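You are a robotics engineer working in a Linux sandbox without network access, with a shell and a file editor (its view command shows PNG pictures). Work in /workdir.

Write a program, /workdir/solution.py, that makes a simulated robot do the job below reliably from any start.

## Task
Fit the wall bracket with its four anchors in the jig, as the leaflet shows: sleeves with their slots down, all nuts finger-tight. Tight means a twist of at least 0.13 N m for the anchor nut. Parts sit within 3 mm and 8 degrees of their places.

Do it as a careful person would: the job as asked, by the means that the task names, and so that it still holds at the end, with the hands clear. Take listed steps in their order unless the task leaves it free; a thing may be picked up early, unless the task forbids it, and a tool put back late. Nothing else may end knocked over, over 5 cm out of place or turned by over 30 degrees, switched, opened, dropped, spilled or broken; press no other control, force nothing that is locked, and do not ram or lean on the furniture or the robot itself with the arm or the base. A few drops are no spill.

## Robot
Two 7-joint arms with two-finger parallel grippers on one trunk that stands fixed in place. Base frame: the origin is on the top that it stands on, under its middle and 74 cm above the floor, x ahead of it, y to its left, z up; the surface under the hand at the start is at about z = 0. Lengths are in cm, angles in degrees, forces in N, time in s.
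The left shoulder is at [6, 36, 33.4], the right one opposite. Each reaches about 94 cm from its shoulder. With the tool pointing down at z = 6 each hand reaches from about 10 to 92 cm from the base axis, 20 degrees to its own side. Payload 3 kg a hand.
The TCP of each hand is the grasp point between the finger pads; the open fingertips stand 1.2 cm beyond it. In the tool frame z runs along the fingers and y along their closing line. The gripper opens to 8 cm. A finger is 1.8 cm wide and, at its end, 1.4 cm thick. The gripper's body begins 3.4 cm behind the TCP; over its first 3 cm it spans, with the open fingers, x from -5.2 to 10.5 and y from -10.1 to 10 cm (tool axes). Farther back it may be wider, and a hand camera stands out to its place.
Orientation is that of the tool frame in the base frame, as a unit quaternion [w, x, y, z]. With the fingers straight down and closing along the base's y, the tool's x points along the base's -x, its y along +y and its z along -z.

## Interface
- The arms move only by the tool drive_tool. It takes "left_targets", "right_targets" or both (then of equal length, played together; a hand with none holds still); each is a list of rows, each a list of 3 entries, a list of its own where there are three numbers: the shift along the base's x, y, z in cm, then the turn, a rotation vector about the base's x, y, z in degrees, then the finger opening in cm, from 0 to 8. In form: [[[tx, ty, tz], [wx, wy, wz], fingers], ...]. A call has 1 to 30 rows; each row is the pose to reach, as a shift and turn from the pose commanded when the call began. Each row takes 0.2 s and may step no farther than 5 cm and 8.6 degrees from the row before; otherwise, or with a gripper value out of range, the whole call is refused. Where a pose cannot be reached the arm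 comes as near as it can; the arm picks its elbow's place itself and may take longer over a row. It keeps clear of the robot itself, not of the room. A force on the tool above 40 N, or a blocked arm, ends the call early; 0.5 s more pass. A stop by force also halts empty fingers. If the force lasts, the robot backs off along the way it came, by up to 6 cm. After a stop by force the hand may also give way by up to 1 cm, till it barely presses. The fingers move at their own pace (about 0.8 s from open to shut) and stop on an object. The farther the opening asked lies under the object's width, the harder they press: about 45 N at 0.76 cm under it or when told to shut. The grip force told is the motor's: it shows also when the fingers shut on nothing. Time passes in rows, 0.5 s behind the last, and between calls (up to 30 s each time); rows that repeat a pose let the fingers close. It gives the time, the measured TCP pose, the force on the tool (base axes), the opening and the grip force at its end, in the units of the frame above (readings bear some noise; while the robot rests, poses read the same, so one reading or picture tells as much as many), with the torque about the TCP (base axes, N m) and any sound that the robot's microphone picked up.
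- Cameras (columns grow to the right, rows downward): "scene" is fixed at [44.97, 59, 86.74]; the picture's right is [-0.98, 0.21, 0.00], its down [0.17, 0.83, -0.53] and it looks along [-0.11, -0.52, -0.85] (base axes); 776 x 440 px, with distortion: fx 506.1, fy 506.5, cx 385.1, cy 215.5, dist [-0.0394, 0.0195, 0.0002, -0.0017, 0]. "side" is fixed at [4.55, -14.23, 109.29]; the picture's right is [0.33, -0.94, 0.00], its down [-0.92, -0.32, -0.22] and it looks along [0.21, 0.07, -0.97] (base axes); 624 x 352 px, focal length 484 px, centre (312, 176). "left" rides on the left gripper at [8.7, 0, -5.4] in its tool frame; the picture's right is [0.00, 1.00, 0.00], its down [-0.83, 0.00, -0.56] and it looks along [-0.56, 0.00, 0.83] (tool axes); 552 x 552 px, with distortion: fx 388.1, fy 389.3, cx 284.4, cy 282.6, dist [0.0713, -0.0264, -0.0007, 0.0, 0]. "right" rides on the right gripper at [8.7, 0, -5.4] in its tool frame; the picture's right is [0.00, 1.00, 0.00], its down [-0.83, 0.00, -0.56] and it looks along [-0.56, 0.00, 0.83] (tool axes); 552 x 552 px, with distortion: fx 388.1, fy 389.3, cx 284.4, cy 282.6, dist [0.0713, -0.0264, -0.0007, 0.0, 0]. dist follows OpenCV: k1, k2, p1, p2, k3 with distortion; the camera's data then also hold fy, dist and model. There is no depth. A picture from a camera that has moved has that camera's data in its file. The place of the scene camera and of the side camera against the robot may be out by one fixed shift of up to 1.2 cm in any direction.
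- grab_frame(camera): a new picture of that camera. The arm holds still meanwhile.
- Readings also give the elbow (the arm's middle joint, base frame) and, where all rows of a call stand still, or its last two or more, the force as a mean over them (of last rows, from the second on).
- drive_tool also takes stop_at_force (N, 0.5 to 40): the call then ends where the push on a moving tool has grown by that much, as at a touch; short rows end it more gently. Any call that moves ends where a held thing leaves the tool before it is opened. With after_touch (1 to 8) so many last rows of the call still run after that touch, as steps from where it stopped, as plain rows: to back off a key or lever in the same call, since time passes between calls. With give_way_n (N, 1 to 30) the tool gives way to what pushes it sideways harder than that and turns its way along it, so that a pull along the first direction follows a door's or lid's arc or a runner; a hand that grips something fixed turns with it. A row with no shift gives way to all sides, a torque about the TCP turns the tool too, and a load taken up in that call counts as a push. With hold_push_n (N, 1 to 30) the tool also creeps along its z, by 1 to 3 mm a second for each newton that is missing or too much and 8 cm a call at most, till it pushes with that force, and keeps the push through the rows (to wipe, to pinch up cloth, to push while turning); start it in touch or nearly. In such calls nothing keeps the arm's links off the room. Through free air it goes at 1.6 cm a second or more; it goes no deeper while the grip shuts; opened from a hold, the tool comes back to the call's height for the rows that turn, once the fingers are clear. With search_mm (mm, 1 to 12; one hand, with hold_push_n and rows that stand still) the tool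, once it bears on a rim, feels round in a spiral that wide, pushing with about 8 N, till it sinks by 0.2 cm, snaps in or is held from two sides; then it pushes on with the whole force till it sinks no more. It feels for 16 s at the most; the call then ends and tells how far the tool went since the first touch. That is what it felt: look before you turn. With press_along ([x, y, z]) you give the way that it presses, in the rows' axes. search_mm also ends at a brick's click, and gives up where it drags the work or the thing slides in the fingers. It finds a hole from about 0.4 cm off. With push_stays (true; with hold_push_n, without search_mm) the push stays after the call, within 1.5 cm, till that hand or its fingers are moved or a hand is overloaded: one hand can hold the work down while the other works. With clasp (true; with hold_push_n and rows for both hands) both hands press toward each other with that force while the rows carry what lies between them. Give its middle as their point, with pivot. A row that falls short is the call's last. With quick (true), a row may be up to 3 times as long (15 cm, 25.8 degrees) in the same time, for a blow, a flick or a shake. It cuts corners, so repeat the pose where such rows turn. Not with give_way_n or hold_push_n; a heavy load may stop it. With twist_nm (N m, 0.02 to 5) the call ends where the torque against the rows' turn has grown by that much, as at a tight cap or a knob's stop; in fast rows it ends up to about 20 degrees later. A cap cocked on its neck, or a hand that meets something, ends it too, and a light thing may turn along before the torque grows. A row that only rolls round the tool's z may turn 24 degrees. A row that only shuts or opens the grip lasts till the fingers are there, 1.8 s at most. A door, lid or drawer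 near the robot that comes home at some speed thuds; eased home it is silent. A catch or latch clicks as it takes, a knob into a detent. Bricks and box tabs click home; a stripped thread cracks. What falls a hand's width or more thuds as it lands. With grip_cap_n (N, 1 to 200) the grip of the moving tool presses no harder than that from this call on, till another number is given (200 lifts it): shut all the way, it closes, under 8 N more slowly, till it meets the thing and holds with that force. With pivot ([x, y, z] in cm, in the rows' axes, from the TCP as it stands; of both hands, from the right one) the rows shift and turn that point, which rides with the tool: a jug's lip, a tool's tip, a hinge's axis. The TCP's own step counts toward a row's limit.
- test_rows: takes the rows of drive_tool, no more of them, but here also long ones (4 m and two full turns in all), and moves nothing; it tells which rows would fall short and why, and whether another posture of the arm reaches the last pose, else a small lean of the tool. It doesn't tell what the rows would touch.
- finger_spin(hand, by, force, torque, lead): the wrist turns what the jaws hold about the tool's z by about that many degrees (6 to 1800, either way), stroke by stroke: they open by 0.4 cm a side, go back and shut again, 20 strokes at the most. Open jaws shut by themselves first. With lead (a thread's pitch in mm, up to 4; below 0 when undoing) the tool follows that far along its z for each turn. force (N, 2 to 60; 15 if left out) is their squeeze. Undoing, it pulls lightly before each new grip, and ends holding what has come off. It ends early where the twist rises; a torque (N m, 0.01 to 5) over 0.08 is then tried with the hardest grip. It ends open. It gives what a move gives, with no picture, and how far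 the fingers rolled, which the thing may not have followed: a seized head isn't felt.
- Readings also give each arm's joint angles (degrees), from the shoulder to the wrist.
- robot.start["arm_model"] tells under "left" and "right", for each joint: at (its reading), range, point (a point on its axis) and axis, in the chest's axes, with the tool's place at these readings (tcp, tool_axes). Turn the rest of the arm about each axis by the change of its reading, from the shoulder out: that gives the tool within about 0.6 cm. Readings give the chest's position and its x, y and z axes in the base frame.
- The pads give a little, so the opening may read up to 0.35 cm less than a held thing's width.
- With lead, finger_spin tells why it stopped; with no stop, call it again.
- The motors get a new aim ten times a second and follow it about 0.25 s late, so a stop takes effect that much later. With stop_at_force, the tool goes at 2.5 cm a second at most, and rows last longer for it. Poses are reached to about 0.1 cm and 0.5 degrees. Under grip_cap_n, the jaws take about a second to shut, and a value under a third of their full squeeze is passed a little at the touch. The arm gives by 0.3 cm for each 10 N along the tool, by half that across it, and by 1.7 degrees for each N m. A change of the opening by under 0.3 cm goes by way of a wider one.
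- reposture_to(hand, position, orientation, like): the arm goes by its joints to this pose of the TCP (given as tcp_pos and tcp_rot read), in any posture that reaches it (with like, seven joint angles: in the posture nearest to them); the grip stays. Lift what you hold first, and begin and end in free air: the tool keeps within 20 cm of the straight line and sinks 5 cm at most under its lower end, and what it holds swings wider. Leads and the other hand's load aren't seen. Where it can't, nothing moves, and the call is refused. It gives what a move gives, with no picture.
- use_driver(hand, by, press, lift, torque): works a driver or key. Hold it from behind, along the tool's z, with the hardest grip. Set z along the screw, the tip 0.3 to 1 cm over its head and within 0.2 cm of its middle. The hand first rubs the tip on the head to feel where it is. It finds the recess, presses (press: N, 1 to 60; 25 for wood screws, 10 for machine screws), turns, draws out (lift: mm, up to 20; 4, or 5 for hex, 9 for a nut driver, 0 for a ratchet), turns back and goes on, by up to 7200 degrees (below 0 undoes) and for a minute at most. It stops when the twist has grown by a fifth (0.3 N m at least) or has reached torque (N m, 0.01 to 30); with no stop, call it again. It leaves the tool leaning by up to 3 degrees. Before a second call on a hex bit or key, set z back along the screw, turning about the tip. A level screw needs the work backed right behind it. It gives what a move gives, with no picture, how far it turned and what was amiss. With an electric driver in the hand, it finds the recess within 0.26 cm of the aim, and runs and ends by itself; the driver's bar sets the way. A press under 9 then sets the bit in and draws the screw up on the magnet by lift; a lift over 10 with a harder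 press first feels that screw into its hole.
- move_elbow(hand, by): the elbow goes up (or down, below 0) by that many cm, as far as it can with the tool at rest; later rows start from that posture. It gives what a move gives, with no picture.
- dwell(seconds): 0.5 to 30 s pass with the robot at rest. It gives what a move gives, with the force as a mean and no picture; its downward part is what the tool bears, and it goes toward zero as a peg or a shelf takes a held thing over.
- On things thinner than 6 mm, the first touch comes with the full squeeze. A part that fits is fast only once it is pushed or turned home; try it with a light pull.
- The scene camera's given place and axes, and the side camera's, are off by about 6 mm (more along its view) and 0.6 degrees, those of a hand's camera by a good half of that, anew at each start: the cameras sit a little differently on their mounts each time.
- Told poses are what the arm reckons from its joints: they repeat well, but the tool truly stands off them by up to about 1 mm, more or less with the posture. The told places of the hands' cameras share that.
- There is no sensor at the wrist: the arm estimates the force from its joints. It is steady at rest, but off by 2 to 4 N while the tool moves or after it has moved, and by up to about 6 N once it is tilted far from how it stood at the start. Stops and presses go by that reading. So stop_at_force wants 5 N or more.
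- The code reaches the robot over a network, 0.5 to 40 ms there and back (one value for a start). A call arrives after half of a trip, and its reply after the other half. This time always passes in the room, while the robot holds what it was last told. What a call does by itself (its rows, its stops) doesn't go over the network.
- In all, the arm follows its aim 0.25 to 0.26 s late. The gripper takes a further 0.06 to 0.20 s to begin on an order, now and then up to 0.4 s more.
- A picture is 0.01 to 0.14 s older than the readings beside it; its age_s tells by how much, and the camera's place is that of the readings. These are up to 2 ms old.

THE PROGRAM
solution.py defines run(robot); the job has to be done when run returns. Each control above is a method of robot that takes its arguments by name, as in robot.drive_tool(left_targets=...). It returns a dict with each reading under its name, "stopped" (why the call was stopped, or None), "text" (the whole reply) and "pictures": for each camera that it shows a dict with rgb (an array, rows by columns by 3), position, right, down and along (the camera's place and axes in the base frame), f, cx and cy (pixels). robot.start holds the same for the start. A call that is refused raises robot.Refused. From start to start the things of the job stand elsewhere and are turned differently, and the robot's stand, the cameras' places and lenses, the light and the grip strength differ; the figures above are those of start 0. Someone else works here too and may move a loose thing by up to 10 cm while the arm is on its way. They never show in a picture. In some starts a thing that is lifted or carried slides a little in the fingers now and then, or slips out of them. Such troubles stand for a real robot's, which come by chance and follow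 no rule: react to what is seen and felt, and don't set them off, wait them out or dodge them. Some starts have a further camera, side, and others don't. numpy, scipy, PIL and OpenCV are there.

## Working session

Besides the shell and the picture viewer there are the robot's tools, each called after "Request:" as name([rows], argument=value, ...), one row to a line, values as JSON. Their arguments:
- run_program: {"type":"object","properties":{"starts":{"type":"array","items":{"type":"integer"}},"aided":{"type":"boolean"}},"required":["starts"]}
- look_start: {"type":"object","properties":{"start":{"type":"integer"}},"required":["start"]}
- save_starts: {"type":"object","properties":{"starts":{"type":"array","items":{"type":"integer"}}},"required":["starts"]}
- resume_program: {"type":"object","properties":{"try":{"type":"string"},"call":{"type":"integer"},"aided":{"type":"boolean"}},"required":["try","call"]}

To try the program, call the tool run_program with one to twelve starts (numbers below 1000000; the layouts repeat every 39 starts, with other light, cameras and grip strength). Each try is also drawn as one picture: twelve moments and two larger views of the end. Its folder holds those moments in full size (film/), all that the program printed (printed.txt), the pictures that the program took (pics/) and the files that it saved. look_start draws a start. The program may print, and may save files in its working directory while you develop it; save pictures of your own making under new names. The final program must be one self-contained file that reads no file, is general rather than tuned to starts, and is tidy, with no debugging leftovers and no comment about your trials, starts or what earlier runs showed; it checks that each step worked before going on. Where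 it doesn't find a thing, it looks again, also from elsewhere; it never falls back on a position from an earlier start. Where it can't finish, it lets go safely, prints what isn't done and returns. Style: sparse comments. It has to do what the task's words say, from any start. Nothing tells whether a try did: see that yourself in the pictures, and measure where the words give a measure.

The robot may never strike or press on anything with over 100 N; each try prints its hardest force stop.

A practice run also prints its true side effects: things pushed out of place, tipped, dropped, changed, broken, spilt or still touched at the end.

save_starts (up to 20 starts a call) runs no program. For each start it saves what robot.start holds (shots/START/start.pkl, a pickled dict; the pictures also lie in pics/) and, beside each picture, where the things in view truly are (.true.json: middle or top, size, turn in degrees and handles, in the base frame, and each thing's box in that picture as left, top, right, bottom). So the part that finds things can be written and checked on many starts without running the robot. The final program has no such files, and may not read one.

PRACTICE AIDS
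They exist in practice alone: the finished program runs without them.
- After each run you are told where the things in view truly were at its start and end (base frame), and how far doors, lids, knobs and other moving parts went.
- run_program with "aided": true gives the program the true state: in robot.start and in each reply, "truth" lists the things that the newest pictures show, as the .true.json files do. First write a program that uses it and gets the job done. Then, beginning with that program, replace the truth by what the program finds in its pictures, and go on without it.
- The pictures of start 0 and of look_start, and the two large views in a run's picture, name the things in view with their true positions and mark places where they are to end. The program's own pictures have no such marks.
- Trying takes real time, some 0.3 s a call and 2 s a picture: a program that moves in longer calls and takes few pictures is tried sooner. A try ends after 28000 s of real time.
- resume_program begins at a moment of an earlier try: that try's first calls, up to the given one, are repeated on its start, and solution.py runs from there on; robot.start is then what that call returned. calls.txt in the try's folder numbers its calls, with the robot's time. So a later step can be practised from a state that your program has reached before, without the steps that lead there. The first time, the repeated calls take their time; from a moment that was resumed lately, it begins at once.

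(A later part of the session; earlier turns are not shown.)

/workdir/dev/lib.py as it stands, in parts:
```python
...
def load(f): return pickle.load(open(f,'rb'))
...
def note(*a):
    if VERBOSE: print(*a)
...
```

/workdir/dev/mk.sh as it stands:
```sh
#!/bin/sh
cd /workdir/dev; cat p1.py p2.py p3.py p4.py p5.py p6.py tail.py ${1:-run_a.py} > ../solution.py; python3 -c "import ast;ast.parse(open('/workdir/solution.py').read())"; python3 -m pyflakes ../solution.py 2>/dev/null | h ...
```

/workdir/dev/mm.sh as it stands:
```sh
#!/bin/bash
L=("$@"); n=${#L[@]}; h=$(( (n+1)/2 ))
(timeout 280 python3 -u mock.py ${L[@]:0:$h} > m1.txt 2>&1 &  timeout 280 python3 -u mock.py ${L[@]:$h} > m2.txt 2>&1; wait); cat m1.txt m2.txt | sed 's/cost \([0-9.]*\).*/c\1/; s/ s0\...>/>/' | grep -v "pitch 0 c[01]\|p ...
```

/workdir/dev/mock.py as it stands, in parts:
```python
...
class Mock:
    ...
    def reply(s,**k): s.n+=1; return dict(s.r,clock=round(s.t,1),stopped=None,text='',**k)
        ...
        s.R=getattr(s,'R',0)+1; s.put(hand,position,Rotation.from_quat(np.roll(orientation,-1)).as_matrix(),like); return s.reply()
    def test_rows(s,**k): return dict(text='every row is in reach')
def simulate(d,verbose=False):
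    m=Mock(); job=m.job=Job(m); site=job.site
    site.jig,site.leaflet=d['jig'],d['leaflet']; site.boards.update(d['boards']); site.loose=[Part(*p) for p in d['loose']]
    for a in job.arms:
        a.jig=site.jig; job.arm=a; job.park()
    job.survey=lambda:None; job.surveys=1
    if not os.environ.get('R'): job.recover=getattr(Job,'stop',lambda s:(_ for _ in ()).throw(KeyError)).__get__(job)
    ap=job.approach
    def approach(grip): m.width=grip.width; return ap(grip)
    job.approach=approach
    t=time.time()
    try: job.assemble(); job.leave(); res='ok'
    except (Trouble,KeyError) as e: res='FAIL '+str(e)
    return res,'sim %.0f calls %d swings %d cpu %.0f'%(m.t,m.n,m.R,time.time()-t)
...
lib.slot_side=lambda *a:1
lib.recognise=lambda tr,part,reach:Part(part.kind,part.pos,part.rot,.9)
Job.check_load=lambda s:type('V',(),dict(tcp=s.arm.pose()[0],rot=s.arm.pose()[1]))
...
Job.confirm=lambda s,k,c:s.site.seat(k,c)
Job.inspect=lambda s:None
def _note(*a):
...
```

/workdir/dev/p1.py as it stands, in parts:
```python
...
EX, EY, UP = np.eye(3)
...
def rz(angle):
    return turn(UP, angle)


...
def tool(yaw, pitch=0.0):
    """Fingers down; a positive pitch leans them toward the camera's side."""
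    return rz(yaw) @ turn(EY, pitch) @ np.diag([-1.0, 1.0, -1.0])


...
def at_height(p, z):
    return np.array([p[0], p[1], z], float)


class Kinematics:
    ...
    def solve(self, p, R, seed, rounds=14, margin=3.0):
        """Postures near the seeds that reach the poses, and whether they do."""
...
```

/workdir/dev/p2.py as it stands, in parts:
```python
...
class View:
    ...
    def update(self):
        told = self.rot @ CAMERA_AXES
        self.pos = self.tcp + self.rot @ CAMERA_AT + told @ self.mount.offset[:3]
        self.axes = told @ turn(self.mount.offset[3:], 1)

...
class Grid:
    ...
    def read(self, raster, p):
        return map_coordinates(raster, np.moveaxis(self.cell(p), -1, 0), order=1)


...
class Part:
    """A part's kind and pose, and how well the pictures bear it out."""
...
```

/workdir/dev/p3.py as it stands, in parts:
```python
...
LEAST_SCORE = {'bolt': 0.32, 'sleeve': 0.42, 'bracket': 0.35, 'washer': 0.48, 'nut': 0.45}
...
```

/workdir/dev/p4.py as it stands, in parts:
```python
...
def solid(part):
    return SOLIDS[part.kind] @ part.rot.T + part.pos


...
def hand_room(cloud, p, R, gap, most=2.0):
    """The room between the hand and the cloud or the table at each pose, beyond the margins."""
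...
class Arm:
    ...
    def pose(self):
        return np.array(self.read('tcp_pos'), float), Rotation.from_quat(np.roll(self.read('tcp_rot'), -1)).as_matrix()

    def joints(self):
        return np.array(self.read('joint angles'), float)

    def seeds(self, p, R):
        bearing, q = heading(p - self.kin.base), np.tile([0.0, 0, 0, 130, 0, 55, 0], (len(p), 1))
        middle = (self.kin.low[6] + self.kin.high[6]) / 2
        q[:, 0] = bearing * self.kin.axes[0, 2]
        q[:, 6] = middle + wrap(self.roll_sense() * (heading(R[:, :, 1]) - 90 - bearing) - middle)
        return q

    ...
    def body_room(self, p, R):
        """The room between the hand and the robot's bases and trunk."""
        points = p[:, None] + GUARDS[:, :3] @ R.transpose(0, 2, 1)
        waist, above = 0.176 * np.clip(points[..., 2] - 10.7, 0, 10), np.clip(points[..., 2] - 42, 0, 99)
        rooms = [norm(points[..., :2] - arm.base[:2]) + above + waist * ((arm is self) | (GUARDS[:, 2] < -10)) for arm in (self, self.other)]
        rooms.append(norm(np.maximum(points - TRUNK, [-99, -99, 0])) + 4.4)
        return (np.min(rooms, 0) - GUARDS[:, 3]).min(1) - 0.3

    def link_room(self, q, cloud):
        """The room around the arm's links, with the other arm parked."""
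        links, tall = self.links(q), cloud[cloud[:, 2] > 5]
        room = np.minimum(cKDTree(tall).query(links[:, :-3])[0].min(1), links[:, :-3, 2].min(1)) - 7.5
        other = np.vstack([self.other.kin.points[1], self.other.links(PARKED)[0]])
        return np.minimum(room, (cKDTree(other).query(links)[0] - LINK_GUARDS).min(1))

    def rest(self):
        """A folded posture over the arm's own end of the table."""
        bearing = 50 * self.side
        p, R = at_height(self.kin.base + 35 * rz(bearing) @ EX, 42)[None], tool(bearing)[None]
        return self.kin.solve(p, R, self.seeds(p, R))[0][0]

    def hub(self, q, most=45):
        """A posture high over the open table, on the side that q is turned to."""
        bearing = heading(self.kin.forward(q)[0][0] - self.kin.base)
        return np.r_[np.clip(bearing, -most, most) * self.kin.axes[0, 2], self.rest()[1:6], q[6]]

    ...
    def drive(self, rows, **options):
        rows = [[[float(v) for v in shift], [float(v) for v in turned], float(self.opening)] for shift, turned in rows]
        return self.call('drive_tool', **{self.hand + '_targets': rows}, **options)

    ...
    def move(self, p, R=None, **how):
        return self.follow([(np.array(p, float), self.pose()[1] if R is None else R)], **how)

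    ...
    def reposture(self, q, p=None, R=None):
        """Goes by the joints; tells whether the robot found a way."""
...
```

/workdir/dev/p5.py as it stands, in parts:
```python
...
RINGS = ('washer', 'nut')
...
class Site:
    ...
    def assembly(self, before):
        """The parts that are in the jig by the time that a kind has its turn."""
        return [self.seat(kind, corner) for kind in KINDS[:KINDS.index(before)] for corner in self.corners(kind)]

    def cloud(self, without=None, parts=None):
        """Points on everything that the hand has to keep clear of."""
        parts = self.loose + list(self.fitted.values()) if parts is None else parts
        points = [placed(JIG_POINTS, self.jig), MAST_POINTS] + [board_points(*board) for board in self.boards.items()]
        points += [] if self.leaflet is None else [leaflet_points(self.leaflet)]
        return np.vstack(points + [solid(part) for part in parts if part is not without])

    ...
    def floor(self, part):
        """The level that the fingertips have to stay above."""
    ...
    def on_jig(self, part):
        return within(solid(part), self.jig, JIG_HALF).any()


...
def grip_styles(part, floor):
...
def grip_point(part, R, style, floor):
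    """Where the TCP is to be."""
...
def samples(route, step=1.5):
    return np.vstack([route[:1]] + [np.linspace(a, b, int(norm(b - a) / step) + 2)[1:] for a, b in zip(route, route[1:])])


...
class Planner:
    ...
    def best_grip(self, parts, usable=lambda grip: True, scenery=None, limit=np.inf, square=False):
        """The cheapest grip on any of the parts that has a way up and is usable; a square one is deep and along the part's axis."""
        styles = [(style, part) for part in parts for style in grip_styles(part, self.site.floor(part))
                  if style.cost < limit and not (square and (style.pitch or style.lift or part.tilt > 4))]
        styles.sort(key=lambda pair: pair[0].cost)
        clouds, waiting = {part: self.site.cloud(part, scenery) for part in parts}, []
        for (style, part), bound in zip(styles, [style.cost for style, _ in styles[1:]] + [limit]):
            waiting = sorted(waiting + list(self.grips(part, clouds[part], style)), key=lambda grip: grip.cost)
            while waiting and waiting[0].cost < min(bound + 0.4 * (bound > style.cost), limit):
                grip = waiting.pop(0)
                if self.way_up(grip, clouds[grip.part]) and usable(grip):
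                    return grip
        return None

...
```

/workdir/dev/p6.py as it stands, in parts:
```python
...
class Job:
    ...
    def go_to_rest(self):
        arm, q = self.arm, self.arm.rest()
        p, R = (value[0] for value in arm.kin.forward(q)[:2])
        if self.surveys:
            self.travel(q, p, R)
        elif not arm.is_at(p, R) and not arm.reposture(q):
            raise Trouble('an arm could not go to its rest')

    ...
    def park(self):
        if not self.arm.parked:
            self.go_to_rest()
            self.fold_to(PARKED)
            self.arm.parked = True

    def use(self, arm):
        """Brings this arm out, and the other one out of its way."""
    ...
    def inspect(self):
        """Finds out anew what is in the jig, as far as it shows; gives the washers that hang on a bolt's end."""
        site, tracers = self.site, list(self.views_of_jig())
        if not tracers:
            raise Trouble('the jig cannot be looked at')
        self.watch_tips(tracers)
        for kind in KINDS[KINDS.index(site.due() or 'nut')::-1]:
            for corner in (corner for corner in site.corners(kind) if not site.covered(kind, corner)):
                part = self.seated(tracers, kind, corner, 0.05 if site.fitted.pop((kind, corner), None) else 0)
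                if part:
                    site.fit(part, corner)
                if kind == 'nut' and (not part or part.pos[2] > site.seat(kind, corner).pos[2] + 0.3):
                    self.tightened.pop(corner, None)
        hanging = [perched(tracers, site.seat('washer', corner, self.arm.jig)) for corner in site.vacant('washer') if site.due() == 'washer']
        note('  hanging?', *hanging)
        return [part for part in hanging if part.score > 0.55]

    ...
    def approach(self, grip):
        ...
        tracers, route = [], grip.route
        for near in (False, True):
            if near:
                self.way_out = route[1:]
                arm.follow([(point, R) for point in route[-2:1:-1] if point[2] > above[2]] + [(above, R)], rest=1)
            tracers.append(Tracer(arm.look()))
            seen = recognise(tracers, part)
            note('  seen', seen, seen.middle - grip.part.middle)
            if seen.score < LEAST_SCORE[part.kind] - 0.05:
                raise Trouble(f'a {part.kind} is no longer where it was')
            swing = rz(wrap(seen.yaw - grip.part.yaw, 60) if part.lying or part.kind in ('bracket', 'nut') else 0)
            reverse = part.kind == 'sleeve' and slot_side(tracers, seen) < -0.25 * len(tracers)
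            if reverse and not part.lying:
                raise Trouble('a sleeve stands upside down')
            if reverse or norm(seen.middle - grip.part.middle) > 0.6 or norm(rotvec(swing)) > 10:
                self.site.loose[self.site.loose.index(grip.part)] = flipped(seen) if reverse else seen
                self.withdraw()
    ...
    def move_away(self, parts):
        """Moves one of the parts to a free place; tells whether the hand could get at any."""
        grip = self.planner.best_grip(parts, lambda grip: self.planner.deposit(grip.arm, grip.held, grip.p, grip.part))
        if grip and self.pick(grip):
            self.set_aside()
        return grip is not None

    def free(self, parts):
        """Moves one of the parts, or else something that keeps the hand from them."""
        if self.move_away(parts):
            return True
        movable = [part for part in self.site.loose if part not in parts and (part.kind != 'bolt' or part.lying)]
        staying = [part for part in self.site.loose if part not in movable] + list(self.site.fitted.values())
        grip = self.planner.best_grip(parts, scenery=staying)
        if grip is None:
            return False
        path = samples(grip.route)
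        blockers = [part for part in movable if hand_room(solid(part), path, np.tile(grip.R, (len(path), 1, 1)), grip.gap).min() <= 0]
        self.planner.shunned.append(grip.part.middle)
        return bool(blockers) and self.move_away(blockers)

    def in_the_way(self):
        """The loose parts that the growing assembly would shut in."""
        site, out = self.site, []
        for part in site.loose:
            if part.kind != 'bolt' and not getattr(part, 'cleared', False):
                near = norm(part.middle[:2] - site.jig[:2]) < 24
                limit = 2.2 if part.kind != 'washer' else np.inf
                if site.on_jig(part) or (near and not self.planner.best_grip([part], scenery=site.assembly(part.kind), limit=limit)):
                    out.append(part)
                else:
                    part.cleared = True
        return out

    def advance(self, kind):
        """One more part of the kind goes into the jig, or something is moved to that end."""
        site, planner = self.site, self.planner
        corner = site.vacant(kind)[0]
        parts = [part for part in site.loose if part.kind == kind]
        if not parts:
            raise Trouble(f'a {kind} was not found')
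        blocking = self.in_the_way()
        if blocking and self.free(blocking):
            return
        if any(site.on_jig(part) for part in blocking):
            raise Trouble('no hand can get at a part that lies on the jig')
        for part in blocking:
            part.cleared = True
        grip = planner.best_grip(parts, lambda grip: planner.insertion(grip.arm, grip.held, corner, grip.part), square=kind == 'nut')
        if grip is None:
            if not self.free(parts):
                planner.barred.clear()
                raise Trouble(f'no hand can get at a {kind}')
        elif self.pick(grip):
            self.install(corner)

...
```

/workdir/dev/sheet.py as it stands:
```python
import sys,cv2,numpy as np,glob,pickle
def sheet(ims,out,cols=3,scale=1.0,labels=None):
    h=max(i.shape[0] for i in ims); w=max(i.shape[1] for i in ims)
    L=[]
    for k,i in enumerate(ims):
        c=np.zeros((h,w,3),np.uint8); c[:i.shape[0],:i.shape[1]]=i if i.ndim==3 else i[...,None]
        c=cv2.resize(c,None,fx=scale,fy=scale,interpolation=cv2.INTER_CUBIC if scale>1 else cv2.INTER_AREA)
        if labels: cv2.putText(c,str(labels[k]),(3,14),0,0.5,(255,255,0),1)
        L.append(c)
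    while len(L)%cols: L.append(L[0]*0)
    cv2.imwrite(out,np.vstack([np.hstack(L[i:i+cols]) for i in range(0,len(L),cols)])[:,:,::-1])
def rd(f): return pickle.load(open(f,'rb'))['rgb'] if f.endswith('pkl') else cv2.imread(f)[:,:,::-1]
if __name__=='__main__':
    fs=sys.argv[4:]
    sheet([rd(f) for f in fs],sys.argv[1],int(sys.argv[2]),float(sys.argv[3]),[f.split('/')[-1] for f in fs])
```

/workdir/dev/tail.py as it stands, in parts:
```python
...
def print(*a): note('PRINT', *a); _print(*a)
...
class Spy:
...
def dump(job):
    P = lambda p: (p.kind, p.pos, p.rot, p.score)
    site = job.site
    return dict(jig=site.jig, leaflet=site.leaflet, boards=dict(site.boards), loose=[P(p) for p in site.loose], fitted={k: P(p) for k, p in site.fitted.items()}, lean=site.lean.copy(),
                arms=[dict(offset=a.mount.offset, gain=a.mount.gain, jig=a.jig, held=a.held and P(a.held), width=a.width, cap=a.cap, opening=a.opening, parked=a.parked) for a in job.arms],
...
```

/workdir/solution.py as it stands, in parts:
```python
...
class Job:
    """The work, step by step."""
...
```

```bash
cd /workdir/dev && python3 - <<'E'
def sub(f,a,b,n=1):
    s=open(f).read(); assert s.count(a)>=1,(f,a); assert n==0 or s.count(a)==n,(f,a,s.count(a)); open(f,'w').write(s.replace(a,b))
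sub('p6.py',"if part.score > 0.55]","if part.score > 0.36]")
sub('p6.py',"            if seen.score < LEAST_SCORE[part.kind] - 0.05:","            if seen.score < LEAST_SCORE[part.kind] - (0.13 if part.kind in RINGS and part.tilt > 20 else 0.05):")
sub('mock.py',"lambda tr,part,reach:","lambda tr,part:")
sub('mock.py',"    def test_rows","    def move_elbow(s,**k): return s.reply()\n    def test_rows")
sub('mock.py',"Job.inspect=lambda s:None","Job.inspect=lambda s:[]")
E
python3 -c "
import pickle;print(sorted(pickle.load(open('sites.pkl','rb'))))"
G="ok\|FAIL\|Error\|MOCK" ./mm.sh 17 18 23 24 25 26 27 28 29 30 31 21
```

```text
[0, 1, 2, 3, 4, 5, 6, 7, 8, 9, 10, 11, 12, 13, 14, 15, 16, 17, 18, 19, 20, 23, 24, 25, 26, 27, 28, 29, 30, 31, 32, 33, 36, 37]
17 ok sim 745 calls 482 swings 49 cpu 11
18 ok sim 836 calls 546 swings 65 cpu 18
23 ok sim 743 calls 480 swings 51 cpu 6
24 ok sim 778 calls 504 swings 63 cpu 12
25 ok sim 744 calls 488 swings 47 cpu 8
26 ok sim 865 calls 554 swings 68 cpu 17
27 ok sim 808 calls 518 swings 54 cpu 9
28 FAIL  sim 192 calls 118 swings 26 cpu 5
29 ok sim 813 calls 519 swings 67 cpu 17
30 FAIL  sim 299 calls 200 swings 35 cpu 9
31 ok sim 751 calls 486 swings 51 cpu 9
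KeyError: 21
```

```bash
cd /workdir/dev && sed -n '/===== 28/,/28 FAIL/p;/===== 30/,/30 FAIL/p' m2.txt | cut -c1-170; cat why.py
```

```text
===== 28
pick right <bolt [26.2  36.16  5.81] y-0 t0 s0.47> yaw -36 pitch 20 cost 1.64 [67.73 39.95  3.77 79.57 20.22 56.38 95.83]
pick right <bolt [25.78 41.2   5.88] y0 t0 s0.46> yaw -36 pitch 20 cost 1.39 [ 69.61  51.44   3.59  59.89  18.16  63.64 100.31]
pick right <bolt [25.44 46.22  5.89] y-0 t0 s0.46> yaw -48 pitch 30 cost 2.28 [ 64.13  51.31   7.94  63.46  25.49  54.24 103.34]
pick left <bolt [25.11 51.21  5.8 ] y-0 t0 s0.52> yaw 36 pitch 20 cost 2.43 [-38.39 -32.79   0.39 166.34  -0.55  66.43  -1.78]
pick right <sleeve [48.   14.62  2.93] y-0 t0 s0.61> yaw 12 pitch 0 cost 0.62 [ 50.31  28.42   0.   101.71   0.    49.87  38.31]
pick right <sleeve [48.41 27.96  2.88] y-0 t0 s0.63> yaw 12 pitch 0 cost 0.34 [56.45 50.25  0.   64.28  0.   65.47 44.45]
pick left <sleeve [18.66 36.41  2.89] y-0 t0 s0.61> yaw 24 pitch 48 cost 5.71 [ -4.01 -10.08 -12.69 155.67   4.12  81.8    6.07]
Trying again: no hand can get at a sleeve
28 FAIL  sim 192 calls 118 swings 26 cpu 5
===== 30
pick left <sleeve [ 30.08 -14.11   4.2 ] y-0 t0 s0.68> yaw -132 pitch 0 cost 0.58 [ 64.33  13.32  -0.   125.44  -0.    41.23 -67.66]
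set aside sleeve [46.01 -1.99  5.2 ] pitch 0
pick left <bolt [13.68 -0.61  5.81] y0 t0 s0.70> yaw -216 pitch 0 cost 0.2 [  78.13  -19.32    0.01  158.63    0.01   40.68 -137.85]
pick right <bolt [15.29 14.34  5.81] y0 t0 s0.64> yaw -228 pitch 0 cost 0.6 [ 79.51   3.21  -0.   133.42   0.    43.36 -52.49]
pick right <bolt [14.21  4.4   5.78] y0 t0 s0.69> yaw -228 pitch 0 cost 0.12 [ 78.5  -12.53  -0.   151.96   0.    40.57 -53.5 ]
pick right <bolt [14.76  9.38  5.8 ] y0 t0 s0.67> yaw -228 pitch 20 cost 1.08 [ 81.35   2.25   2.72 132.7  -17.18  59.92 -37.32]
pick right <sleeve [30.98  7.63  2.95] y-0 t0 s0.71> yaw 60 pitch 0 cost 0.09 [ 60.21   5.68   0.   136.35   0.    37.97   0.2 ]
pick right <sleeve [46.   -1.98  3.  ] y-18 t0 s0.00> yaw 48 pitch 0 cost 0.07 [ 40.37   8.87   0.   131.89   0.    39.24  -7.63]
pick right <sleeve [46.84  6.92  3.06] y0 t0 s0.64> yaw 36 pitch 0 cost 0.12 [ 46.42  18.48   0.   117.57   0.    43.95  10.42]
pick left <sleeve [34.56  1.24  2.99] y-0 t0 s0.66> yaw -120 pitch 0 cost 0.61 [ 50.59  -1.97   0.   146.41  -0.    35.55 -69.4 ]
pick left <bracket [ 42.31 -25.59   2.29] y94 t0 s0.55> yaw -86 pitch 0 cost 0.09 [ 59.47  39.79  -0.    85.35  -0.    54.85 -26.63]
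pick left <washer [ 23.49 -31.89   2.09] y0 t0 s0.64> yaw -112 pitch -10 cost 2.91 [ 70.73  30.44   3.07 102.54   7.37  39.46 -44.1 ]
pick right <washer [ 25.02 -46.81   2.13] y0 t0 s0.73> yaw -88 pitch 30 cost 4.48 [-18.71 -14.08 -23.43 158.93  19.4   56.58  33.52]
pick right <washer [ 24.5  -41.84   2.13] y0 t0 s0.74> yaw -80 pitch 40 cost 4.52 [-11.03 -18.57 -40.21 161.66   9.97  67.26  27.21]
Trying again: a washer cannot be brought to its place as it is held
30 FAIL  sim 299 calls 200 swings 35 cpu 9
from mock import *
def draw(site,marks=(),sc=7):
    im=np.full((72*sc,130*sc,3),255,np.uint8); c=site.cloud(); c=c[np.argsort(c[:,2])]
    P=lambda p:(int((site.jig[1]+65-p[1])*sc),int((68-p[0])*sc))
    col=cv2.applyColorMap(u8(c[:,2]/14*255)[:,None],cv2.COLORMAP_JET)[:,0]
    for p,k in zip(c,col): cv2.circle(im,P(p),1,tuple(map(int,k[::-1])),-1)
    for b in ((6.44,36),(6.44,-36)): cv2.circle(im,P(b),8*sc,(0,0,0),1)
    for m in marks: cv2.circle(im,P(m),2*sc,(255,0,255),1)
    return im
def why(job,part,corner=None,scenery=None):
    pl=job.planner; cloud=job.site.cloud(part,scenery); print('WHY',part); fl=job.site.floor(part)
    for style in grip_styles(part,fl):
        start=part.yaw if part.lying or part.kind in ('bracket','nut') else 0
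        R=np.array([tool(start+y,style.pitch) for y,_ in style.yaws]); p=np.array([grip_point(part,r,style,fl) for r in R])
        room=np.minimum(hand_room(cloud,p,R,style.width+style.slack),hand_room(cloud,p,R,style.width)); line='  %s best room %.2f (%d ok)'%(tuple(style._replace(yaws=style.yaws[0][0])),room.max(),(room>0).sum())
        if room.max()<0: continue
        for arm in job.arms:
            body=arm.body_room(p,R); q,ok=arm.kin.solve(p,R,arm.seeds(p,R),24); lr=arm.link_room(q,cloud); m=room>0
            G=[g for g in pl.grips(part,cloud,style) if g.arm is arm]; W=[g for g in G if pl.way_up(g,cloud)]
            I=[g for g in W if corner is not None and pl.insertion(arm,g.held,corner,part)]; D=[g for g in W[:2] if pl.deposit(arm,g.held,g.p,part)]
            line+=' | %s body %d ik %d link %d rate %d way %d ins %d dep %d'%(arm.hand[0],(m&(body>0)).sum(),(m&(body>0)&ok).sum(),(m&(body>0)&ok&(lr>0)).sum(),len(G),len(W),len(I),len(D))
        print(line)
if __name__=='__main__':
    D=load('sites.pkl'); ims=[]; lib.note=lambda *a:None
    rec=Job.recover
    for k in map(int,sys.argv[1:]):
        def stop(job):
            kind=[k for k in KINDS if job.site.vacant(k)][0]; P=[p for p in job.site.loose if p.kind==kind]
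            for p in P: why(job,p,job.site.vacant(kind)[0])
            ims.append(draw(job.site,[p.middle for p in P])); raise KeyError
        Job.stop=stop; print('=====',k)
        try: simulate(D[k])
        except KeyError: pass
    sheet(ims,'/tmp/w.png',2,1.0,sys.argv[1:])
```

```bash
cd /workdir/dev && sed -i "s/start=part.yaw if part.lying or part.kind in ('bracket','nut') else 0/start=part.yaw if part.kind in ('bracket','nut') else heading(part.axis)*(part.tilt>20)/" why.py && python3 why.py 28 2>&1 | cut -c1-210 | grep -v "ik 0 link 0.*ik 0 link 0" | sed 's/np.float64//g' | tail -32
```

```text
===== 28
Trying again: no hand can get at a sleeve
WHY <sleeve [17.72 32.77  2.9 ] y0 t0 s0.60>
```

```bash
cd /workdir/dev && python3 why.py 28 2>&1 | cut -c1-210 | sed 's/np.float64//g' | tail -32; python3 -c "
from lib import *
d=load('sites.pkl')[28]; print(d['jig'],d['boards']); print(*[Part(*p) for p in d['loose'] if p[0] in ('sleeve','nut')],sep='\n')"; grep -a "^pick.*sleeve\|^set aside" ../runs/018_start223/log.txt | cut -c1-170
```

```text
===== 28
Trying again: no hand can get at a sleeve
WHY <sleeve [17.72 32.77  2.9 ] y0 t0 s0.60>
  (0.0, 0, 0, 1.57, 1.4, 0.0, 0.0, 0.0, False) best room 2.00 (30 ok) | l body 0 ik 0 link 0 rate 0 way 0 ins 0 dep 0 | r body 0 ik 0 link 0 rate 0 way 0 ins 0 dep 0
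  (1.0, 20, 0, 1.57, 1.4, 0.0, 0.0, 0.0, False) best room 2.00 (30 ok) | l body 0 ik 0 link 0 rate 0 way 0 ins 0 dep 0 | r body 0 ik 0 link 0 rate 0 way 0 ins 0 dep 0
  (1.2, -20, 0, 1.57, 1.4, 0.0, 0.0, 0.0, False) best room 2.00 (30 ok) | l body 0 ik 0 link 0 rate 0 way 0 ins 0 dep 0 | r body 0 ik 0 link 0 rate 0 way 0 ins 0 dep 0
  (1.5, 30, 0, 1.57, 1.4, 0.0, 0.0, 0.0, False) best room 2.00 (30 ok) | l body 0 ik 0 link 0 rate 0 way 0 ins 0 dep 0 | r body 0 ik 0 link 0 rate 0 way 0 ins 0 dep 0
  (2.0, 40, 0, 1.57, 1.4, 0.0, 0.0, 0.0, False) best room 2.00 (28 ok) | l body 0 ik 0 link 0 rate 0 way 0 ins 0 dep 0 | r body 0 ik 0 link 0 rate 0 way 0 ins 0 dep 0
  (2.5, 48, 0, 1.57, 1.4, 0.0, 0.0, 0.0, False) best room 2.00 (22 ok) | l body 0 ik 0 link 0 rate 0 way 0 ins 0 dep 0 | r body 0 ik 0 link 0 rate 0 way 0 ins 0 dep 0
  (3.0, 56, 0, 1.57, 1.4, 0.0, 0.0, 0.0, False) best room 2.00 (18 ok) | l body 0 ik 0 link 0 rate 0 way 0 ins 0 dep 0 | r body 0 ik 0 link 0 rate 0 way 0 ins 0 dep 0
  (3.8, 65, 0, 1.57, 1.4, 0.0, 0.0, 0.0, False) best room 1.77 (12 ok) | l body 0 ik 0 link 0 rate 0 way 0 ins 0 dep 0 | r body 0 ik 0 link 0 rate 0 way 0 ins 0 dep 0
  (2.4, 30, 0, 1.57, 1.4, 0.0, 0.0, 0.65, False) best room 2.00 (30 ok) | l body 0 ik 0 link 0 rate 0 way 0 ins 0 dep 0 | r body 0 ik 0 link 0 rate 0 way 0 ins 0 dep 0
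  (2.9, 40, 0, 1.57, 1.4, 0.0, 0.0, 0.65, False) best room 2.00 (30 ok) | l body 0 ik 0 link 0 rate 0 way 0 ins 0 dep 0 | r body 0 ik 0 link 0 rate 0 way 0 ins 0 dep 0
  (3.4, 48, 0, 1.57, 1.4, 0.0, 0.0, 0.65, False) best room 2.00 (22 ok) | l body 0 ik 0 link 0 rate 0 way 0 ins 0 dep 0 | r body 0 ik 0 link 0 rate 0 way 0 ins 0 dep 0
  (3.9, 56, 0, 1.57, 1.4, 0.0, 0.0, 0.65, False) best room 2.00 (18 ok) | l body 0 ik 0 link 0 rate 0 way 0 ins 0 dep 0 | r body 0 ik 0 link 0 rate 0 way 0 ins 0 dep 0
  (4.7, 65, 0, 1.57, 1.4, 0.0, 0.0, 0.65, False) best room 2.00 (17 ok) | l body 0 ik 0 link 0 rate 0 way 0 ins 0 dep 0 | r body 0 ik 0 link 0 rate 0 way 0 ins 0 dep 0
  (1.2, 0, 0, 1.57, 0.7, 0.0, 0.0, 0.0, False) best room 2.00 (30 ok) | l body 0 ik 0 link 0 rate 0 way 0 ins 0 dep 0 | r body 0 ik 0 link 0 rate 0 way 0 ins 0 dep 0
  (2.2, 20, 0, 1.57, 0.7, 0.0, 0.0, 0.0, False) best room 2.00 (30 ok) | l body 0 ik 0 link 0 rate 0 way 0 ins 0 dep 0 | r body 0 ik 0 link 0 rate 0 way 0 ins 0 dep 0
  (2.4, -20, 0, 1.57, 0.7, 0.0, 0.0, 0.0, False) best room 2.00 (30 ok) | l body 0 ik 0 link 0 rate 0 way 0 ins 0 dep 0 | r body 0 ik 0 link 0 rate 0 way 0 ins 0 dep 0
  (2.7, 30, 0, 1.57, 0.7, 0.0, 0.0, 0.0, False) best room 2.00 (30 ok) | l body 0 ik 0 link 0 rate 0 way 0 ins 0 dep 0 | r body 0 ik 0 link 0 rate 0 way 0 ins 0 dep 0
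  (3.2, 40, 0, 1.57, 0.7, 0.0, 0.0, 0.0, False) best room 2.00 (28 ok) | l body 0 ik 0 link 0 rate 0 way 0 ins 0 dep 0 | r body 0 ik 0 link 0 rate 0 way 0 ins 0 dep 0
  (3.7, 48, 0, 1.57, 0.7, 0.0, 0.0, 0.0, False) best room 2.00 (22 ok) | l body 0 ik 0 link 0 rate 0 way 0 ins 0 dep 0 | r body 0 ik 0 link 0 rate 0 way 0 ins 0 dep 0
  (4.2, 56, 0, 1.57, 0.7, 0.0, 0.0, 0.0, False) best room 2.00 (18 ok) | l body 0 ik 0 link 0 rate 0 way 0 ins 0 dep 0 | r body 0 ik 0 link 0 rate 0 way 0 ins 0 dep 0
  (5.0, 65, 0, 1.57, 0.7, 0.0, 0.0, 0.0, False) best room 1.77 (12 ok) | l body 0 ik 0 link 0 rate 0 way 0 ins 0 dep 0 | r body 0 ik 0 link 0 rate 0 way 0 ins 0 dep 0
  (3.5999999999999996, 30, 0, 1.57, 0.7, 0.0, 0.0, 0.65, False) best room 2.00 (30 ok) | l body 0 ik 0 link 0 rate 0 way 0 ins 0 dep 0 | r body 0 ik 0 link 0 rate 0 way 0 ins 0 dep 0
  (4.1, 40, 0, 1.57, 0.7, 0.0, 0.0, 0.65, False) best room 2.00 (30 ok) | l body 0 ik 0 link 0 rate 0 way 0 ins 0 dep 0 | r body 0 ik 0 link 0 rate 0 way 0 ins 0 dep 0
  (4.6, 48, 0, 1.57, 0.7, 0.0, 0.0, 0.65, False) best room 2.00 (22 ok) | l body 0 ik 0 link 0 rate 0 way 0 ins 0 dep 0 | r body 0 ik 0 link 0 rate 0 way 0 ins 0 dep 0
  (5.1, 56, 0, 1.57, 0.7, 0.0, 0.0, 0.65, False) best room 2.00 (18 ok) | l body 0 ik 0 link 0 rate 0 way 0 ins 0 dep 0 | r body 0 ik 0 link 0 rate 0 way 0 ins 0 dep 0
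  (5.9, 65, 0, 1.57, 0.7, 0.0, 0.0, 0.65, False) best room 2.00 (17 ok) | l body 0 ik 0 link 0 rate 0 way 0 ins 0 dep 0 | r body 0 ik 0 link 0 rate 0 way 0 ins 0 dep 0
[32.01 18.03  0.01 -0.04] {'washers': array([ 18.25,  -3.48,   0.05, -23.86]), 'pegs': array([35.58, 43.53, -0.27, -0.24]), 'rack': array([25.63, 43.7 , -0.24,  3.62])}
<sleeve [48.41 27.96  2.88] y-0 t0 s0.63>
<sleeve [18.66 36.41  2.89] y-0 t0 s0.61>
<sleeve [48.   14.62  2.93] y-0 t0 s0.61>
<sleeve [17.72 32.77  2.9 ] y0 t0 s0.60>
<nut [16.23 23.95  0.28] y44 t0 s0.73>
<nut [44.79 21.39  0.4 ] y34 t0 s0.72>
<nut [46.07  1.48  0.4 ] y9 t0 s0.68>
<nut [33.42 -0.76  0.39] y4 t0 s0.66>
pick right <sleeve [17.69 32.77  2.9 ] y-0 t0 s0.66> yaw -36 pitch 48 cost 6.36 [ 54.69  33.77  20.37 102.14  54.02  44.24  66.73]
set aside sleeve [40.26 -0.5   5.44] pitch 48
set aside bolt [27.78 -6.1   8.55] pitch 40
pick right <sleeve [18.63 36.38  2.89] y-0 t0 s0.61> yaw -12 pitch 48 cost 4.37 [64.57 49.35  7.22 72.28 44.17 73.3  62.71]
set aside sleeve [ 32.19 -13.95   5.09] pitch 48
pick right <sleeve [39.98  0.09  2.95] y-0 t0 s0.57> yaw 60 pitch 0 cost 0.04 [ 46.72   4.67  -0.   137.76  -0.    37.57 -13.27]
pick right <sleeve [47.95 14.63  2.92] y-0 t0 s0.59> yaw 0 pitch 0 cost 0.04 [ 50.36  28.34   0.   101.85  -0.01  49.82  50.36]
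pick right <sleeve [48.34 27.98  2.93] y-0 t0 s0.63> yaw -12 pitch 0 cost 0.39 [56.51 50.14  0.   64.48 -0.01 65.38 68.51]
pick right <sleeve [ 32.06 -13.94   3.  ] y12 t0 s0.00> yaw 72 pitch 0 cost 0.54 [ 40.28 -20.12  -0.05 165.85  -0.03  34.27 -31.74]
set aside nut [35.96 -0.04  1.36] pitch -5
```

```bash
cd /workdir/dev && cat > t.py <<'E'
from mock import *
m=Mock(); job=m.job=Job(m); d=load('sites.pkl')[28]; site=job.site
site.jig,site.leaflet=d['jig'],d['leaflet']; site.boards.update(d['boards']); site.loose=[Part(*p) for p in d['loose'] if p[0]!='bolt']
part=[p for p in site.loose if p.kind=='sleeve' and p.pos[0]<18][0]; cloud=site.cloud(part)
print(job.arms[0].base)
for st in grip_styles(part,0):
  if st.pitch in (48,56) and st.slack>1:
    R=np.array([tool(y,st.pitch) for y in range(-60,25,12)]); p=np.array([grip_point(part,r,st,0) for r in R])
    print(st.pitch,st.back,'room',hand_room(cloud,p,R,2.97))
    for a in job.arms:
        q,ok=a.kin.solve(p,R,a.seeds(p,R),24); print('  ',a.hand,'body',a.body_room(p,R),ok*1,'link',a.link_room(q,cloud))
E
python3 t.py
```

```text
[ 6.44 36.01 33.39]
48 0.0 room [ 0.57  0.12 -0.12 -0.1  -0.04 -0.12 -0.08 -0.15]
   left body [-2.45 -1.13 -0.02  0.57  0.55  0.19 -0.71 -2.01] [1 0 1 1 1 1 0 0] link [11.56 11.58 11.56 11.56 11.56 11.56 11.58 11.1 ]
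   right body [-2.45 -1.13 -0.16 -0.28 -0.3  -0.21 -0.71 -2.01] [1 1 1 1 1 1 1 0] link [5.48 4.6  5.84 6.56 6.88 6.81 6.27 6.04]
56 0.0 room [ 0.54  0.07 -0.12 -0.1  -0.04 -0.12 -0.12 -0.15]
   left body [-2.22 -0.9   0.21  0.84  0.88  0.43 -0.48 -1.77] [1 1 1 1 1 1 1 1] link [9.21 9.21 9.21 9.21 9.17 9.21 9.21 9.21]
   right body [-2.22 -0.9   0.21  0.84  0.88  0.43 -0.48 -1.77] [1 1 1 1 1 1 1 0] link [2.5  6.3  7.79 8.77 9.17 9.07 9.08 8.14]
48 0.65 room [ 0.98  0.4   0.03 -0.1  -0.04 -0.12 -0.12 -0.12]
   left body [-1.97 -0.65  0.46  1.06  1.11  0.68 -0.23 -1.53] [0 0 1 1 1 1 1 0] link [12.   12.01 11.99 11.99 11.99 11.99 11.99 11.93]
   right body [-1.97 -0.65  0.28  0.19  0.18  0.24 -0.23 -1.53] [1 1 1 1 1 1 1 0] link [5.92 4.81 6.09 6.81 7.14 7.07 6.54 6.65]
56 0.65 room [ 1.04  0.5   0.15 -0.04 -0.04 -0.12 -0.12 -0.12]
   left body [-1.69 -0.36  0.75  1.37  1.42  0.97  0.06 -1.24] [1 1 1 1 1 1 1 1] link [9.58 9.58 9.58 9.58 9.01 9.35 9.58 9.58]
   right body [-1.69 -0.36  0.75  1.37  1.42  0.97  0.06 -1.24] [1 1 1 1 1 1 1 0] link [2.86 6.62 8.12 9.1  9.01 9.35 9.53 7.3 ]
```

```bash
cd /workdir/dev && cat > t.py <<'E'
from mock import *
lib.note=lambda *a:None
def stop(job):
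    site=job.site; part=[p for p in site.loose if p.kind=='sleeve'][0]; cloud=site.cloud(part); print(part,part.pos,part.rot,site.floor(part),site.loose)
    for st in grip_styles(part,0):
      if st.pitch in (48,56) and st.slack>1:
        R=np.array([tool(y,st.pitch) for y in range(-60,25,12)]); p=np.array([grip_point(part,r,st,0) for r in R])
        print(st.pitch,st.back,'room',hand_room(cloud,p,R,2.97),job.arms[1].body_room(p,R),p[2])
    raise KeyError
Job.stop=stop
simulate(load('sites.pkl')[28])
E
python3 t.py
```

```text
Trying again: no hand can get at a sleeve
<sleeve [17.72 32.77  2.9 ] y0 t0 s0.60> [17.72 32.77 -0.1 ] [[ 1. -0.  0.]
 [ 0.  1. -0.]
 [-0.  0.  1.]] 0.0 [<bracket [ 42.76 -15.58   2.2 ] y2 t0 s0.48>, <sleeve [17.72 32.77  2.9 ] y0 t0 s0.60>, <washer [ 17.6  -11.45   2.2 ] y0 t0 s0.78>, <nut [16.23 23.95  0.28] y44 t0 s0.73>, <nut [44.79 21.39  0.4 ] y34 t0 s0.72>, <washer [19.6  -6.78  2.11] y0 t0 s0.70>, <washer [21.64 -2.19  2.16] y0 t0 s0.69>, <nut [46.07  1.48  0.4 ] y9 t0 s0.68>, <nut [33.42 -0.76  0.39] y4 t0 s0.66>, <washer [23.74  2.19  2.02] y0 t0 s0.62>]
48 0.0 room [-0.8  -0.6  -0.54 -0.8  -0.8  -0.64  0.35  0.6 ] [-2.45 -1.13 -0.16 -0.28 -0.3  -0.21 -0.71 -2.01] [17.91 32.64  5.  ]
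56 0.0 room [-0.8  -0.8  -0.8  -0.8  -0.25 -0.4  -0.35 -0.34] [-2.22 -0.9   0.21  0.84  0.88  0.43 -0.48 -1.77] [17.93 32.63  4.97]
48 0.65 room [-0.8  -0.6  -0.54 -0.8  -0.8  -0.39  0.35  1.04] [-1.97 -0.65  0.28  0.19  0.18  0.24 -0.23 -1.53] [18.3  32.36  5.44]
56 0.65 room [-0.8  -0.8  -0.8  -0.8  -0.8  -0.4  -0.01 -0.01] [-1.69 -0.36  0.75  1.37  1.42  0.97  0.06 -1.24] [18.36 32.31  5.33]
```

```bash
cd /workdir/dev && python3 - <<'E'
def sub(f,a,b,n=1):
    s=open(f).read(); assert s.count(a)>=1,(f,a); assert n==0 or s.count(a)==n,(f,a,s.count(a)); open(f,'w').write(s.replace(a,b))
s=open('p6.py').read(); i=s.index('    def free(self, parts):'); j=s.index('    def in_the_way')
s=s[:i]+'''    def blockers(self, part, bolts):
        """The loose parts that keep the hand from a part; standing bolts count as fixed unless bolts is set."""
        movable = [other for other in self.site.loose if other is not part and (bolts or other.kind != 'bolt' or other.lying)]
        staying = [other for other in self.site.loose if other not in movable] + list(self.site.fitted.values())
        grip = self.planner.best_grip([part], scenery=staying)
        if grip is None:
            return []
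        path = samples(grip.route)
        return [other for other in movable if hand_room(solid(other), path, np.tile(grip.R, (len(path), 1, 1)), grip.gap).min() <= 0]

    def free(self, parts, bolts=False, depth=2):
        """Moves one of the parts, or else something that keeps the hand from them."""
        if self.move_away(parts):
            return True
        for part in parts if depth else ():
            self.planner.shunned.append(part.middle)
            if self.free(self.blockers(part, bolts), bolts, depth - 1):
                return True
            self.planner.shunned.pop()
        return False

'''+s[j:]
open('p6.py','w').write(s)
sub('p6.py','''        if blocking and self.free(blocking):
            return
''','''        if self.free(blocking):
            return
        lost = [part for part in blocking if site.on_jig(part) or not planner.best_grip([part], scenery=site.assembly(part.kind))]
        if self.free(lost, bolts=True):
            return
''')
sub('p6.py',"            if not self.free(parts):\n","            if not self.free(parts, bolts=True):\n")
sub('p5.py',"        for (style, part), bound in zip(","        for (style, part), bound in zip(")
E
cat mm.sh >/dev/null; R=1 G="ok\|FAIL\|Error\|MOCK\|Trying" ./mm.sh 28 0 1 2 3 4 5 6 7 8 9 10 11 12 13 14 15 16 19 20 30 32 33 36 37 17 18 23 24 26 29
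```

```text
28 ok sim 794 calls 523 swings 60 cpu 13
0 ok sim 734 calls 471 swings 41 cpu 6
1 ok sim 738 calls 493 swings 46 cpu 9
Trying again: no hand can get at a nut
    try: job.assemble(); job.leave(); res='ok'
TypeError: simulate.<locals>.<lambda>() takes 0 positional arguments but 1 was given
15 ok sim 793 calls 514 swings 58 cpu 14
16 ok sim 782 calls 501 swings 60 cpu 11
Trying again: a washer cannot be brought to its place as it is held
    try: job.assemble(); job.leave(); res='ok'
TypeError: simulate.<locals>.<lambda>() takes 0 positional arguments but 1 was given
```

```bash
cd /workdir/dev && sed -i 's/job.survey=lambda:None/job.survey=lambda known=():None/' mock.py && cp m1.txt m1_old.txt; sed -n '/===== 2$/,/Trying/p' m1.txt | cut -c1-150 | tail -8;  R=1 G="ok\|FAIL\|Error\|MOCK\|Trying" ./mm.sh 3 4 5 6 7 8 9 10 11 12 13 14 19 20 30 32 33 36 37 17 18 23 24 26 29 | uniq -c
```

```text
pick left <washer [ 30.14 -21.32   2.07] y0 t0 s0.70> yaw -72 pitch 0 cost 1.5 [ 67.16  24.04  -0.   110.91  -0.    45.05  -4.84]
pick left <washer [ 29.97 -26.31   2.05] y0 t0 s0.70> yaw -72 pitch 0 cost 1.06 [68.96 31.08 -0.   99.29 -0.   49.62 -3.04]
pick left <washer [ 29.81 -31.32   2.06] y0 t0 s0.65> yaw -72 pitch 0 cost 1.04 [70.52 39.16 -0.   85.54 -0.   55.29 -1.48]
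pick left <washer [ 29.56 -36.33   2.07] y0 t0 s0.76> yaw -72 pitch 0 cost 1.34 [71.95 49.3  -0.   67.78 -0.   62.91 -0.04]
pick left <nut [ 19.55 -14.08   0.44] y14 t0 s0.81> yaw -16 pitch 0 cost 0.17 [ 74.86   9.17  -0.   133.36  -0.    37.45  58.83]
pick left <nut [ 50.04 -19.96   0.5 ] y-80 t0 s0.00> yaw -140 pitch 0 cost 0.57 [ 51.8   38.69   0.    86.12  -0.01  55.19 -88.19]
pick right <nut [28.04 20.04  0.5 ] y120 t0 s0.00> yaw -210 pitch 0 cost 0.61 [ 68.52  20.95   0.   115.58   0.    43.47 -81.48]
Trying again: no hand can get at a nut
      1 3 ok sim 841 calls 541 swings 67 cpu 16
      1 4 ok sim 847 calls 547 swings 63 cpu 13
      1 5 ok sim 798 calls 521 swings 64 cpu 11
      1 6 ok sim 761 calls 496 swings 55 cpu 9
      1 7 ok sim 759 calls 497 swings 46 cpu 7
      1 8 ok sim 845 calls 541 swings 72 cpu 16
      1 9 ok sim 771 calls 508 swings 48 cpu 9
      1 10 ok sim 793 calls 516 swings 48 cpu 8
      1 11 ok sim 776 calls 505 swings 53 cpu 9
      1 12 ok sim 810 calls 521 swings 53 cpu 14
      1 13 ok sim 716 calls 468 swings 43 cpu 6
      1 14 ok sim 808 calls 519 swings 64 cpu 18
      1 Trying again: a washer cannot be brought to its place as it is held
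     19 Trying again: no hand can get at a washer
      1 19 FAIL no hand can get at a washer sim 413 calls 282 swings 48 cpu 25
      1 20 ok sim 765 calls 500 swings 50 cpu 6
      1 Trying again: a washer cannot be brought to its place as it is held
      1 30 ok sim 814 calls 531 swings 63 cpu 12
      1 32 ok sim 775 calls 500 swings 53 cpu 7
      1 33 ok sim 821 calls 529 swings 65 cpu 7
      1 36 ok sim 902 calls 583 swings 75 cpu 17
      1 37 ok sim 748 calls 477 swings 48 cpu 7
      1 17 ok sim 745 calls 482 swings 49 cpu 7
      1 18 ok sim 836 calls 546 swings 65 cpu 14
      1 23 ok sim 743 calls 480 swings 51 cpu 5
      1 24 ok sim 778 calls 504 swings 63 cpu 12
      1 26 ok sim 865 calls 554 swings 68 cpu 21
      1 29 ok sim 813 calls 519 swings 67 cpu 18
```

```bash
cd /workdir/dev && sed -n '/===== 2$/,/Trying/p' m1_old.txt | cut -c1-150 | grep -B1 -A1 "nut" | head -20; sed -n '/===== 19$/,/FAIL/p' m1.txt m2.txt | cut -c1-150 | grep -v "bolt\|sleeve" | head -14; python3 -c "
from lib import *
for k in (2,19):
  d=load('sites.pkl')[k]; print(d['jig'],d['boards']); print(*[Part(*p) for p in d['loose'] if p[0] in ('washer','nut')],sep='\n')"
```

```text
set aside sleeve [44.04 40.04  5.2 ] pitch 0
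pick right <nut [33.18  0.55  1.68] y46 t0 s0.66> yaw 76 pitch 0 cost 2.58 [ 53.35   4.3    0.   146.1    0.    29.61 -23.05]
set aside nut [28.04 20.04  1.37] pitch 0
pick right <nut [31.65  5.02  1.72] y-4 t0 s0.67> yaw -164 pitch -20 cost 3.89 [  54.98   14.08   -0.66  128.42   15.27   54.44 -152.57]
set aside nut [ 50.07 -20.01   1.56] pitch -20
pick right <bolt [15.54  7.94  5.83] y0 t0 s0.70> yaw -156 pitch 0 cost 0.16 [  77.73   -6.38   -0.    145.26    0.     41.12 -126.27]
--
pick left <washer [ 29.56 -36.33   2.07] y0 t0 s0.76> yaw -72 pitch 0 cost 1.34 [71.95 49.3  -0.   67.78 -0.   62.91 -0.04]
pick left <nut [ 19.55 -14.08   0.44] y14 t0 s0.81> yaw -16 pitch 0 cost 0.17 [ 74.86   9.17  -0.   133.36  -0.    37.45  58.83]
pick left <nut [ 50.04 -19.96   0.5 ] y-80 t0 s0.00> yaw -140 pitch 0 cost 0.57 [ 51.8   38.69   0.    86.12  -0.01  55.19 -88.19]
pick right <nut [28.04 20.04  0.5 ] y120 t0 s0.00> yaw -210 pitch 0 cost 0.61 [ 68.52  20.95   0.   115.58   0.    43.47 -81.48]
Trying again: no hand can get at a nut
===== 19
pick left <nut [ 32.85 -14.87   1.61] y28 t0 s0.67> yaw -202 pitch 0 cost 2.97 [  62.18   20.09    0.    121.93   -0.01   37.97 -139.54]
set aside nut [44.04 15.94  1.44] pitch 0
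pick right <bracket [ 42.39 -43.36   2.19] y25 t0 s0.52> yaw 25 pitch 0 cost 0.65 [-11.46 -11.42   0.   161.12   0.    30.3  -36.2 ]
pick left <washer [ 22.97 -32.23   2.07] y0 t0 s0.60> yaw -112 pitch -20 cost 4.33 [ 68.06  31.16   7.36 104.39  17.06  29.85 -51.89]
pick right <washer [ 24.02 -47.2    2.06] y0 t0 s0.74> yaw -80 pitch 40 cost 4.79 [-25.38 -21.57 -25.57 166.58  12.58  67.91  25.03]
Trying again: a washer cannot be brought to its place as it is held
set aside washer [ 32.05 -52.64   1.58] pitch 40
pick right <washer [ 32.05 -52.06   0.12] y-10 t0 s0.00> yaw -128 pitch 0 cost 1.99 [-31.7   -9.48  -0.07 157.45  -0.02  32.04  96.25]
pick right <washer [ 23.68 -42.21   2.04] y0 t0 s0.74> yaw -88 pitch 40 cost 5.16 [ -0.02 -18.6  -40.54 162.68  21.39  59.89  36.27]
set aside washer [ 34.05 -48.64   1.58] pitch 40
pick right <washer [ 34.05 -48.06   0.12] y-2 t0 s0.00> yaw -120 pitch 0 cost 1.99 [-23.3   -9.6   -0.06 157.58  -0.02  32.02  96.66]
Trying again: no hand can get at a washer
Trying again: no hand can get at a washer
[32.04 -1.96  0.    0.16] {'washers': array([ 27.26, -28.69,  -0.19,  -1.95]), 'pegs': array([35.5 , 23.51, -0.15, -0.07]), 'rack': array([16.8 , 15.34, -0.08, -9.67])}
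<nut [ 19.55 -14.08   0.44] y14 t0 s0.81>
<nut [ 17.19 -29.39   0.45] y15 t0 s0.80>
<washer [ 29.56 -36.33   2.07] y0 t0 s0.76>
<washer [ 30.14 -21.32   2.07] y0 t0 s0.70>
<washer [ 29.97 -26.31   2.05] y0 t0 s0.70>
<nut [31.65  5.02  1.72] y-4 t0 s0.67>
<nut [33.18  0.55  1.68] y46 t0 s0.66>
<washer [ 29.81 -31.32   2.06] y0 t0 s0.65>
[ 32.05 -12.06  -0.01  -0.16] {'washers': array([ 20.9 , -39.88,  -0.12,   3.9 ]), 'pegs': array([35.55, 13.48, -0.14, -0.01]), 'rack': array([ 15.65,  14.48,  -0.09, -32.29])}
<nut [ 17.45 -13.27   0.45] y28 t0 s0.80>
<nut [ 15.73 -24.89   0.44] y20 t0 s0.79>
<nut [ 22.15 -10.57   0.42] y4 t0 s0.77>
<washer [ 23.68 -42.21   2.04] y0 t0 s0.74>
<washer [ 24.02 -47.2    2.06] y0 t0 s0.74>
<washer [ 23.33 -37.22   2.05] y0 t0 s0.70>
<nut [ 32.85 -14.87   1.61] y28 t0 s0.67>
<washer [ 22.97 -32.23   2.07] y0 t0 s0.60>
```

```bash
cd /workdir/dev && cat > run_x.py <<'E'
def run(robot):
    job = _S['job'] = Job(Spy(robot)); left, right = job.arms; out = []
    for job.arm in job.arms: job.arm.move(at_height(job.arm.pose()[0], 38))
    job.use(left); job.go_to_rest(); arm = left; arm.opening = 3.0
    for bearing, z, yaw, pitch in [(b, z, y, t) for b in (40, 15, -5, -25) for z in (3, 11, 21) for y, t in ((0, 0), (90, 0), (180, 30), (0, -20))]:
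        u = rz(bearing) @ EX; p0 = at_height(right.base + 29 * u, z); R = tool(bearing + yaw, pitch)
        q, ok = arm.kin.solve(p0[None], R[None], arm.seeds(p0[None], R[None]), 30)
        if not ok[0]: continue
        qh = arm.kin.solve(at_height(p0, 22)[None], R[None], q[0], 30)[0][0]
        if not arm.reposture(qh, at_height(p0, 22), R): note('no way', bearing, z, yaw, pitch); continue
        try: arm.move(p0, R)
        except Trouble: continue
        r = arm.drive([(-u * 2.0 * k, np.zeros(3)) for k in range(1, 11)])
        why = [l for l in r['text'].split('\n') if 'out of reach' in l]
        out.append((bearing, z, yaw, pitch, arm.pose(), arm.joints(), right.joints(), why))
        try: arm.move(p0, R); arm.move(at_height(p0, 22), R)
        except Trouble: pass
    pickle.dump((out, robot.start['arm_model'], robot.start['chest position'], robot.start['chest axes']), open('x.pkl', 'wb'))
    arm.reposture(arm.hub(arm.joints())); arm.reposture(arm.rest()); job.park(); job.use(right)
E
./mk.sh run_x.py
```

```text
(no output)
```

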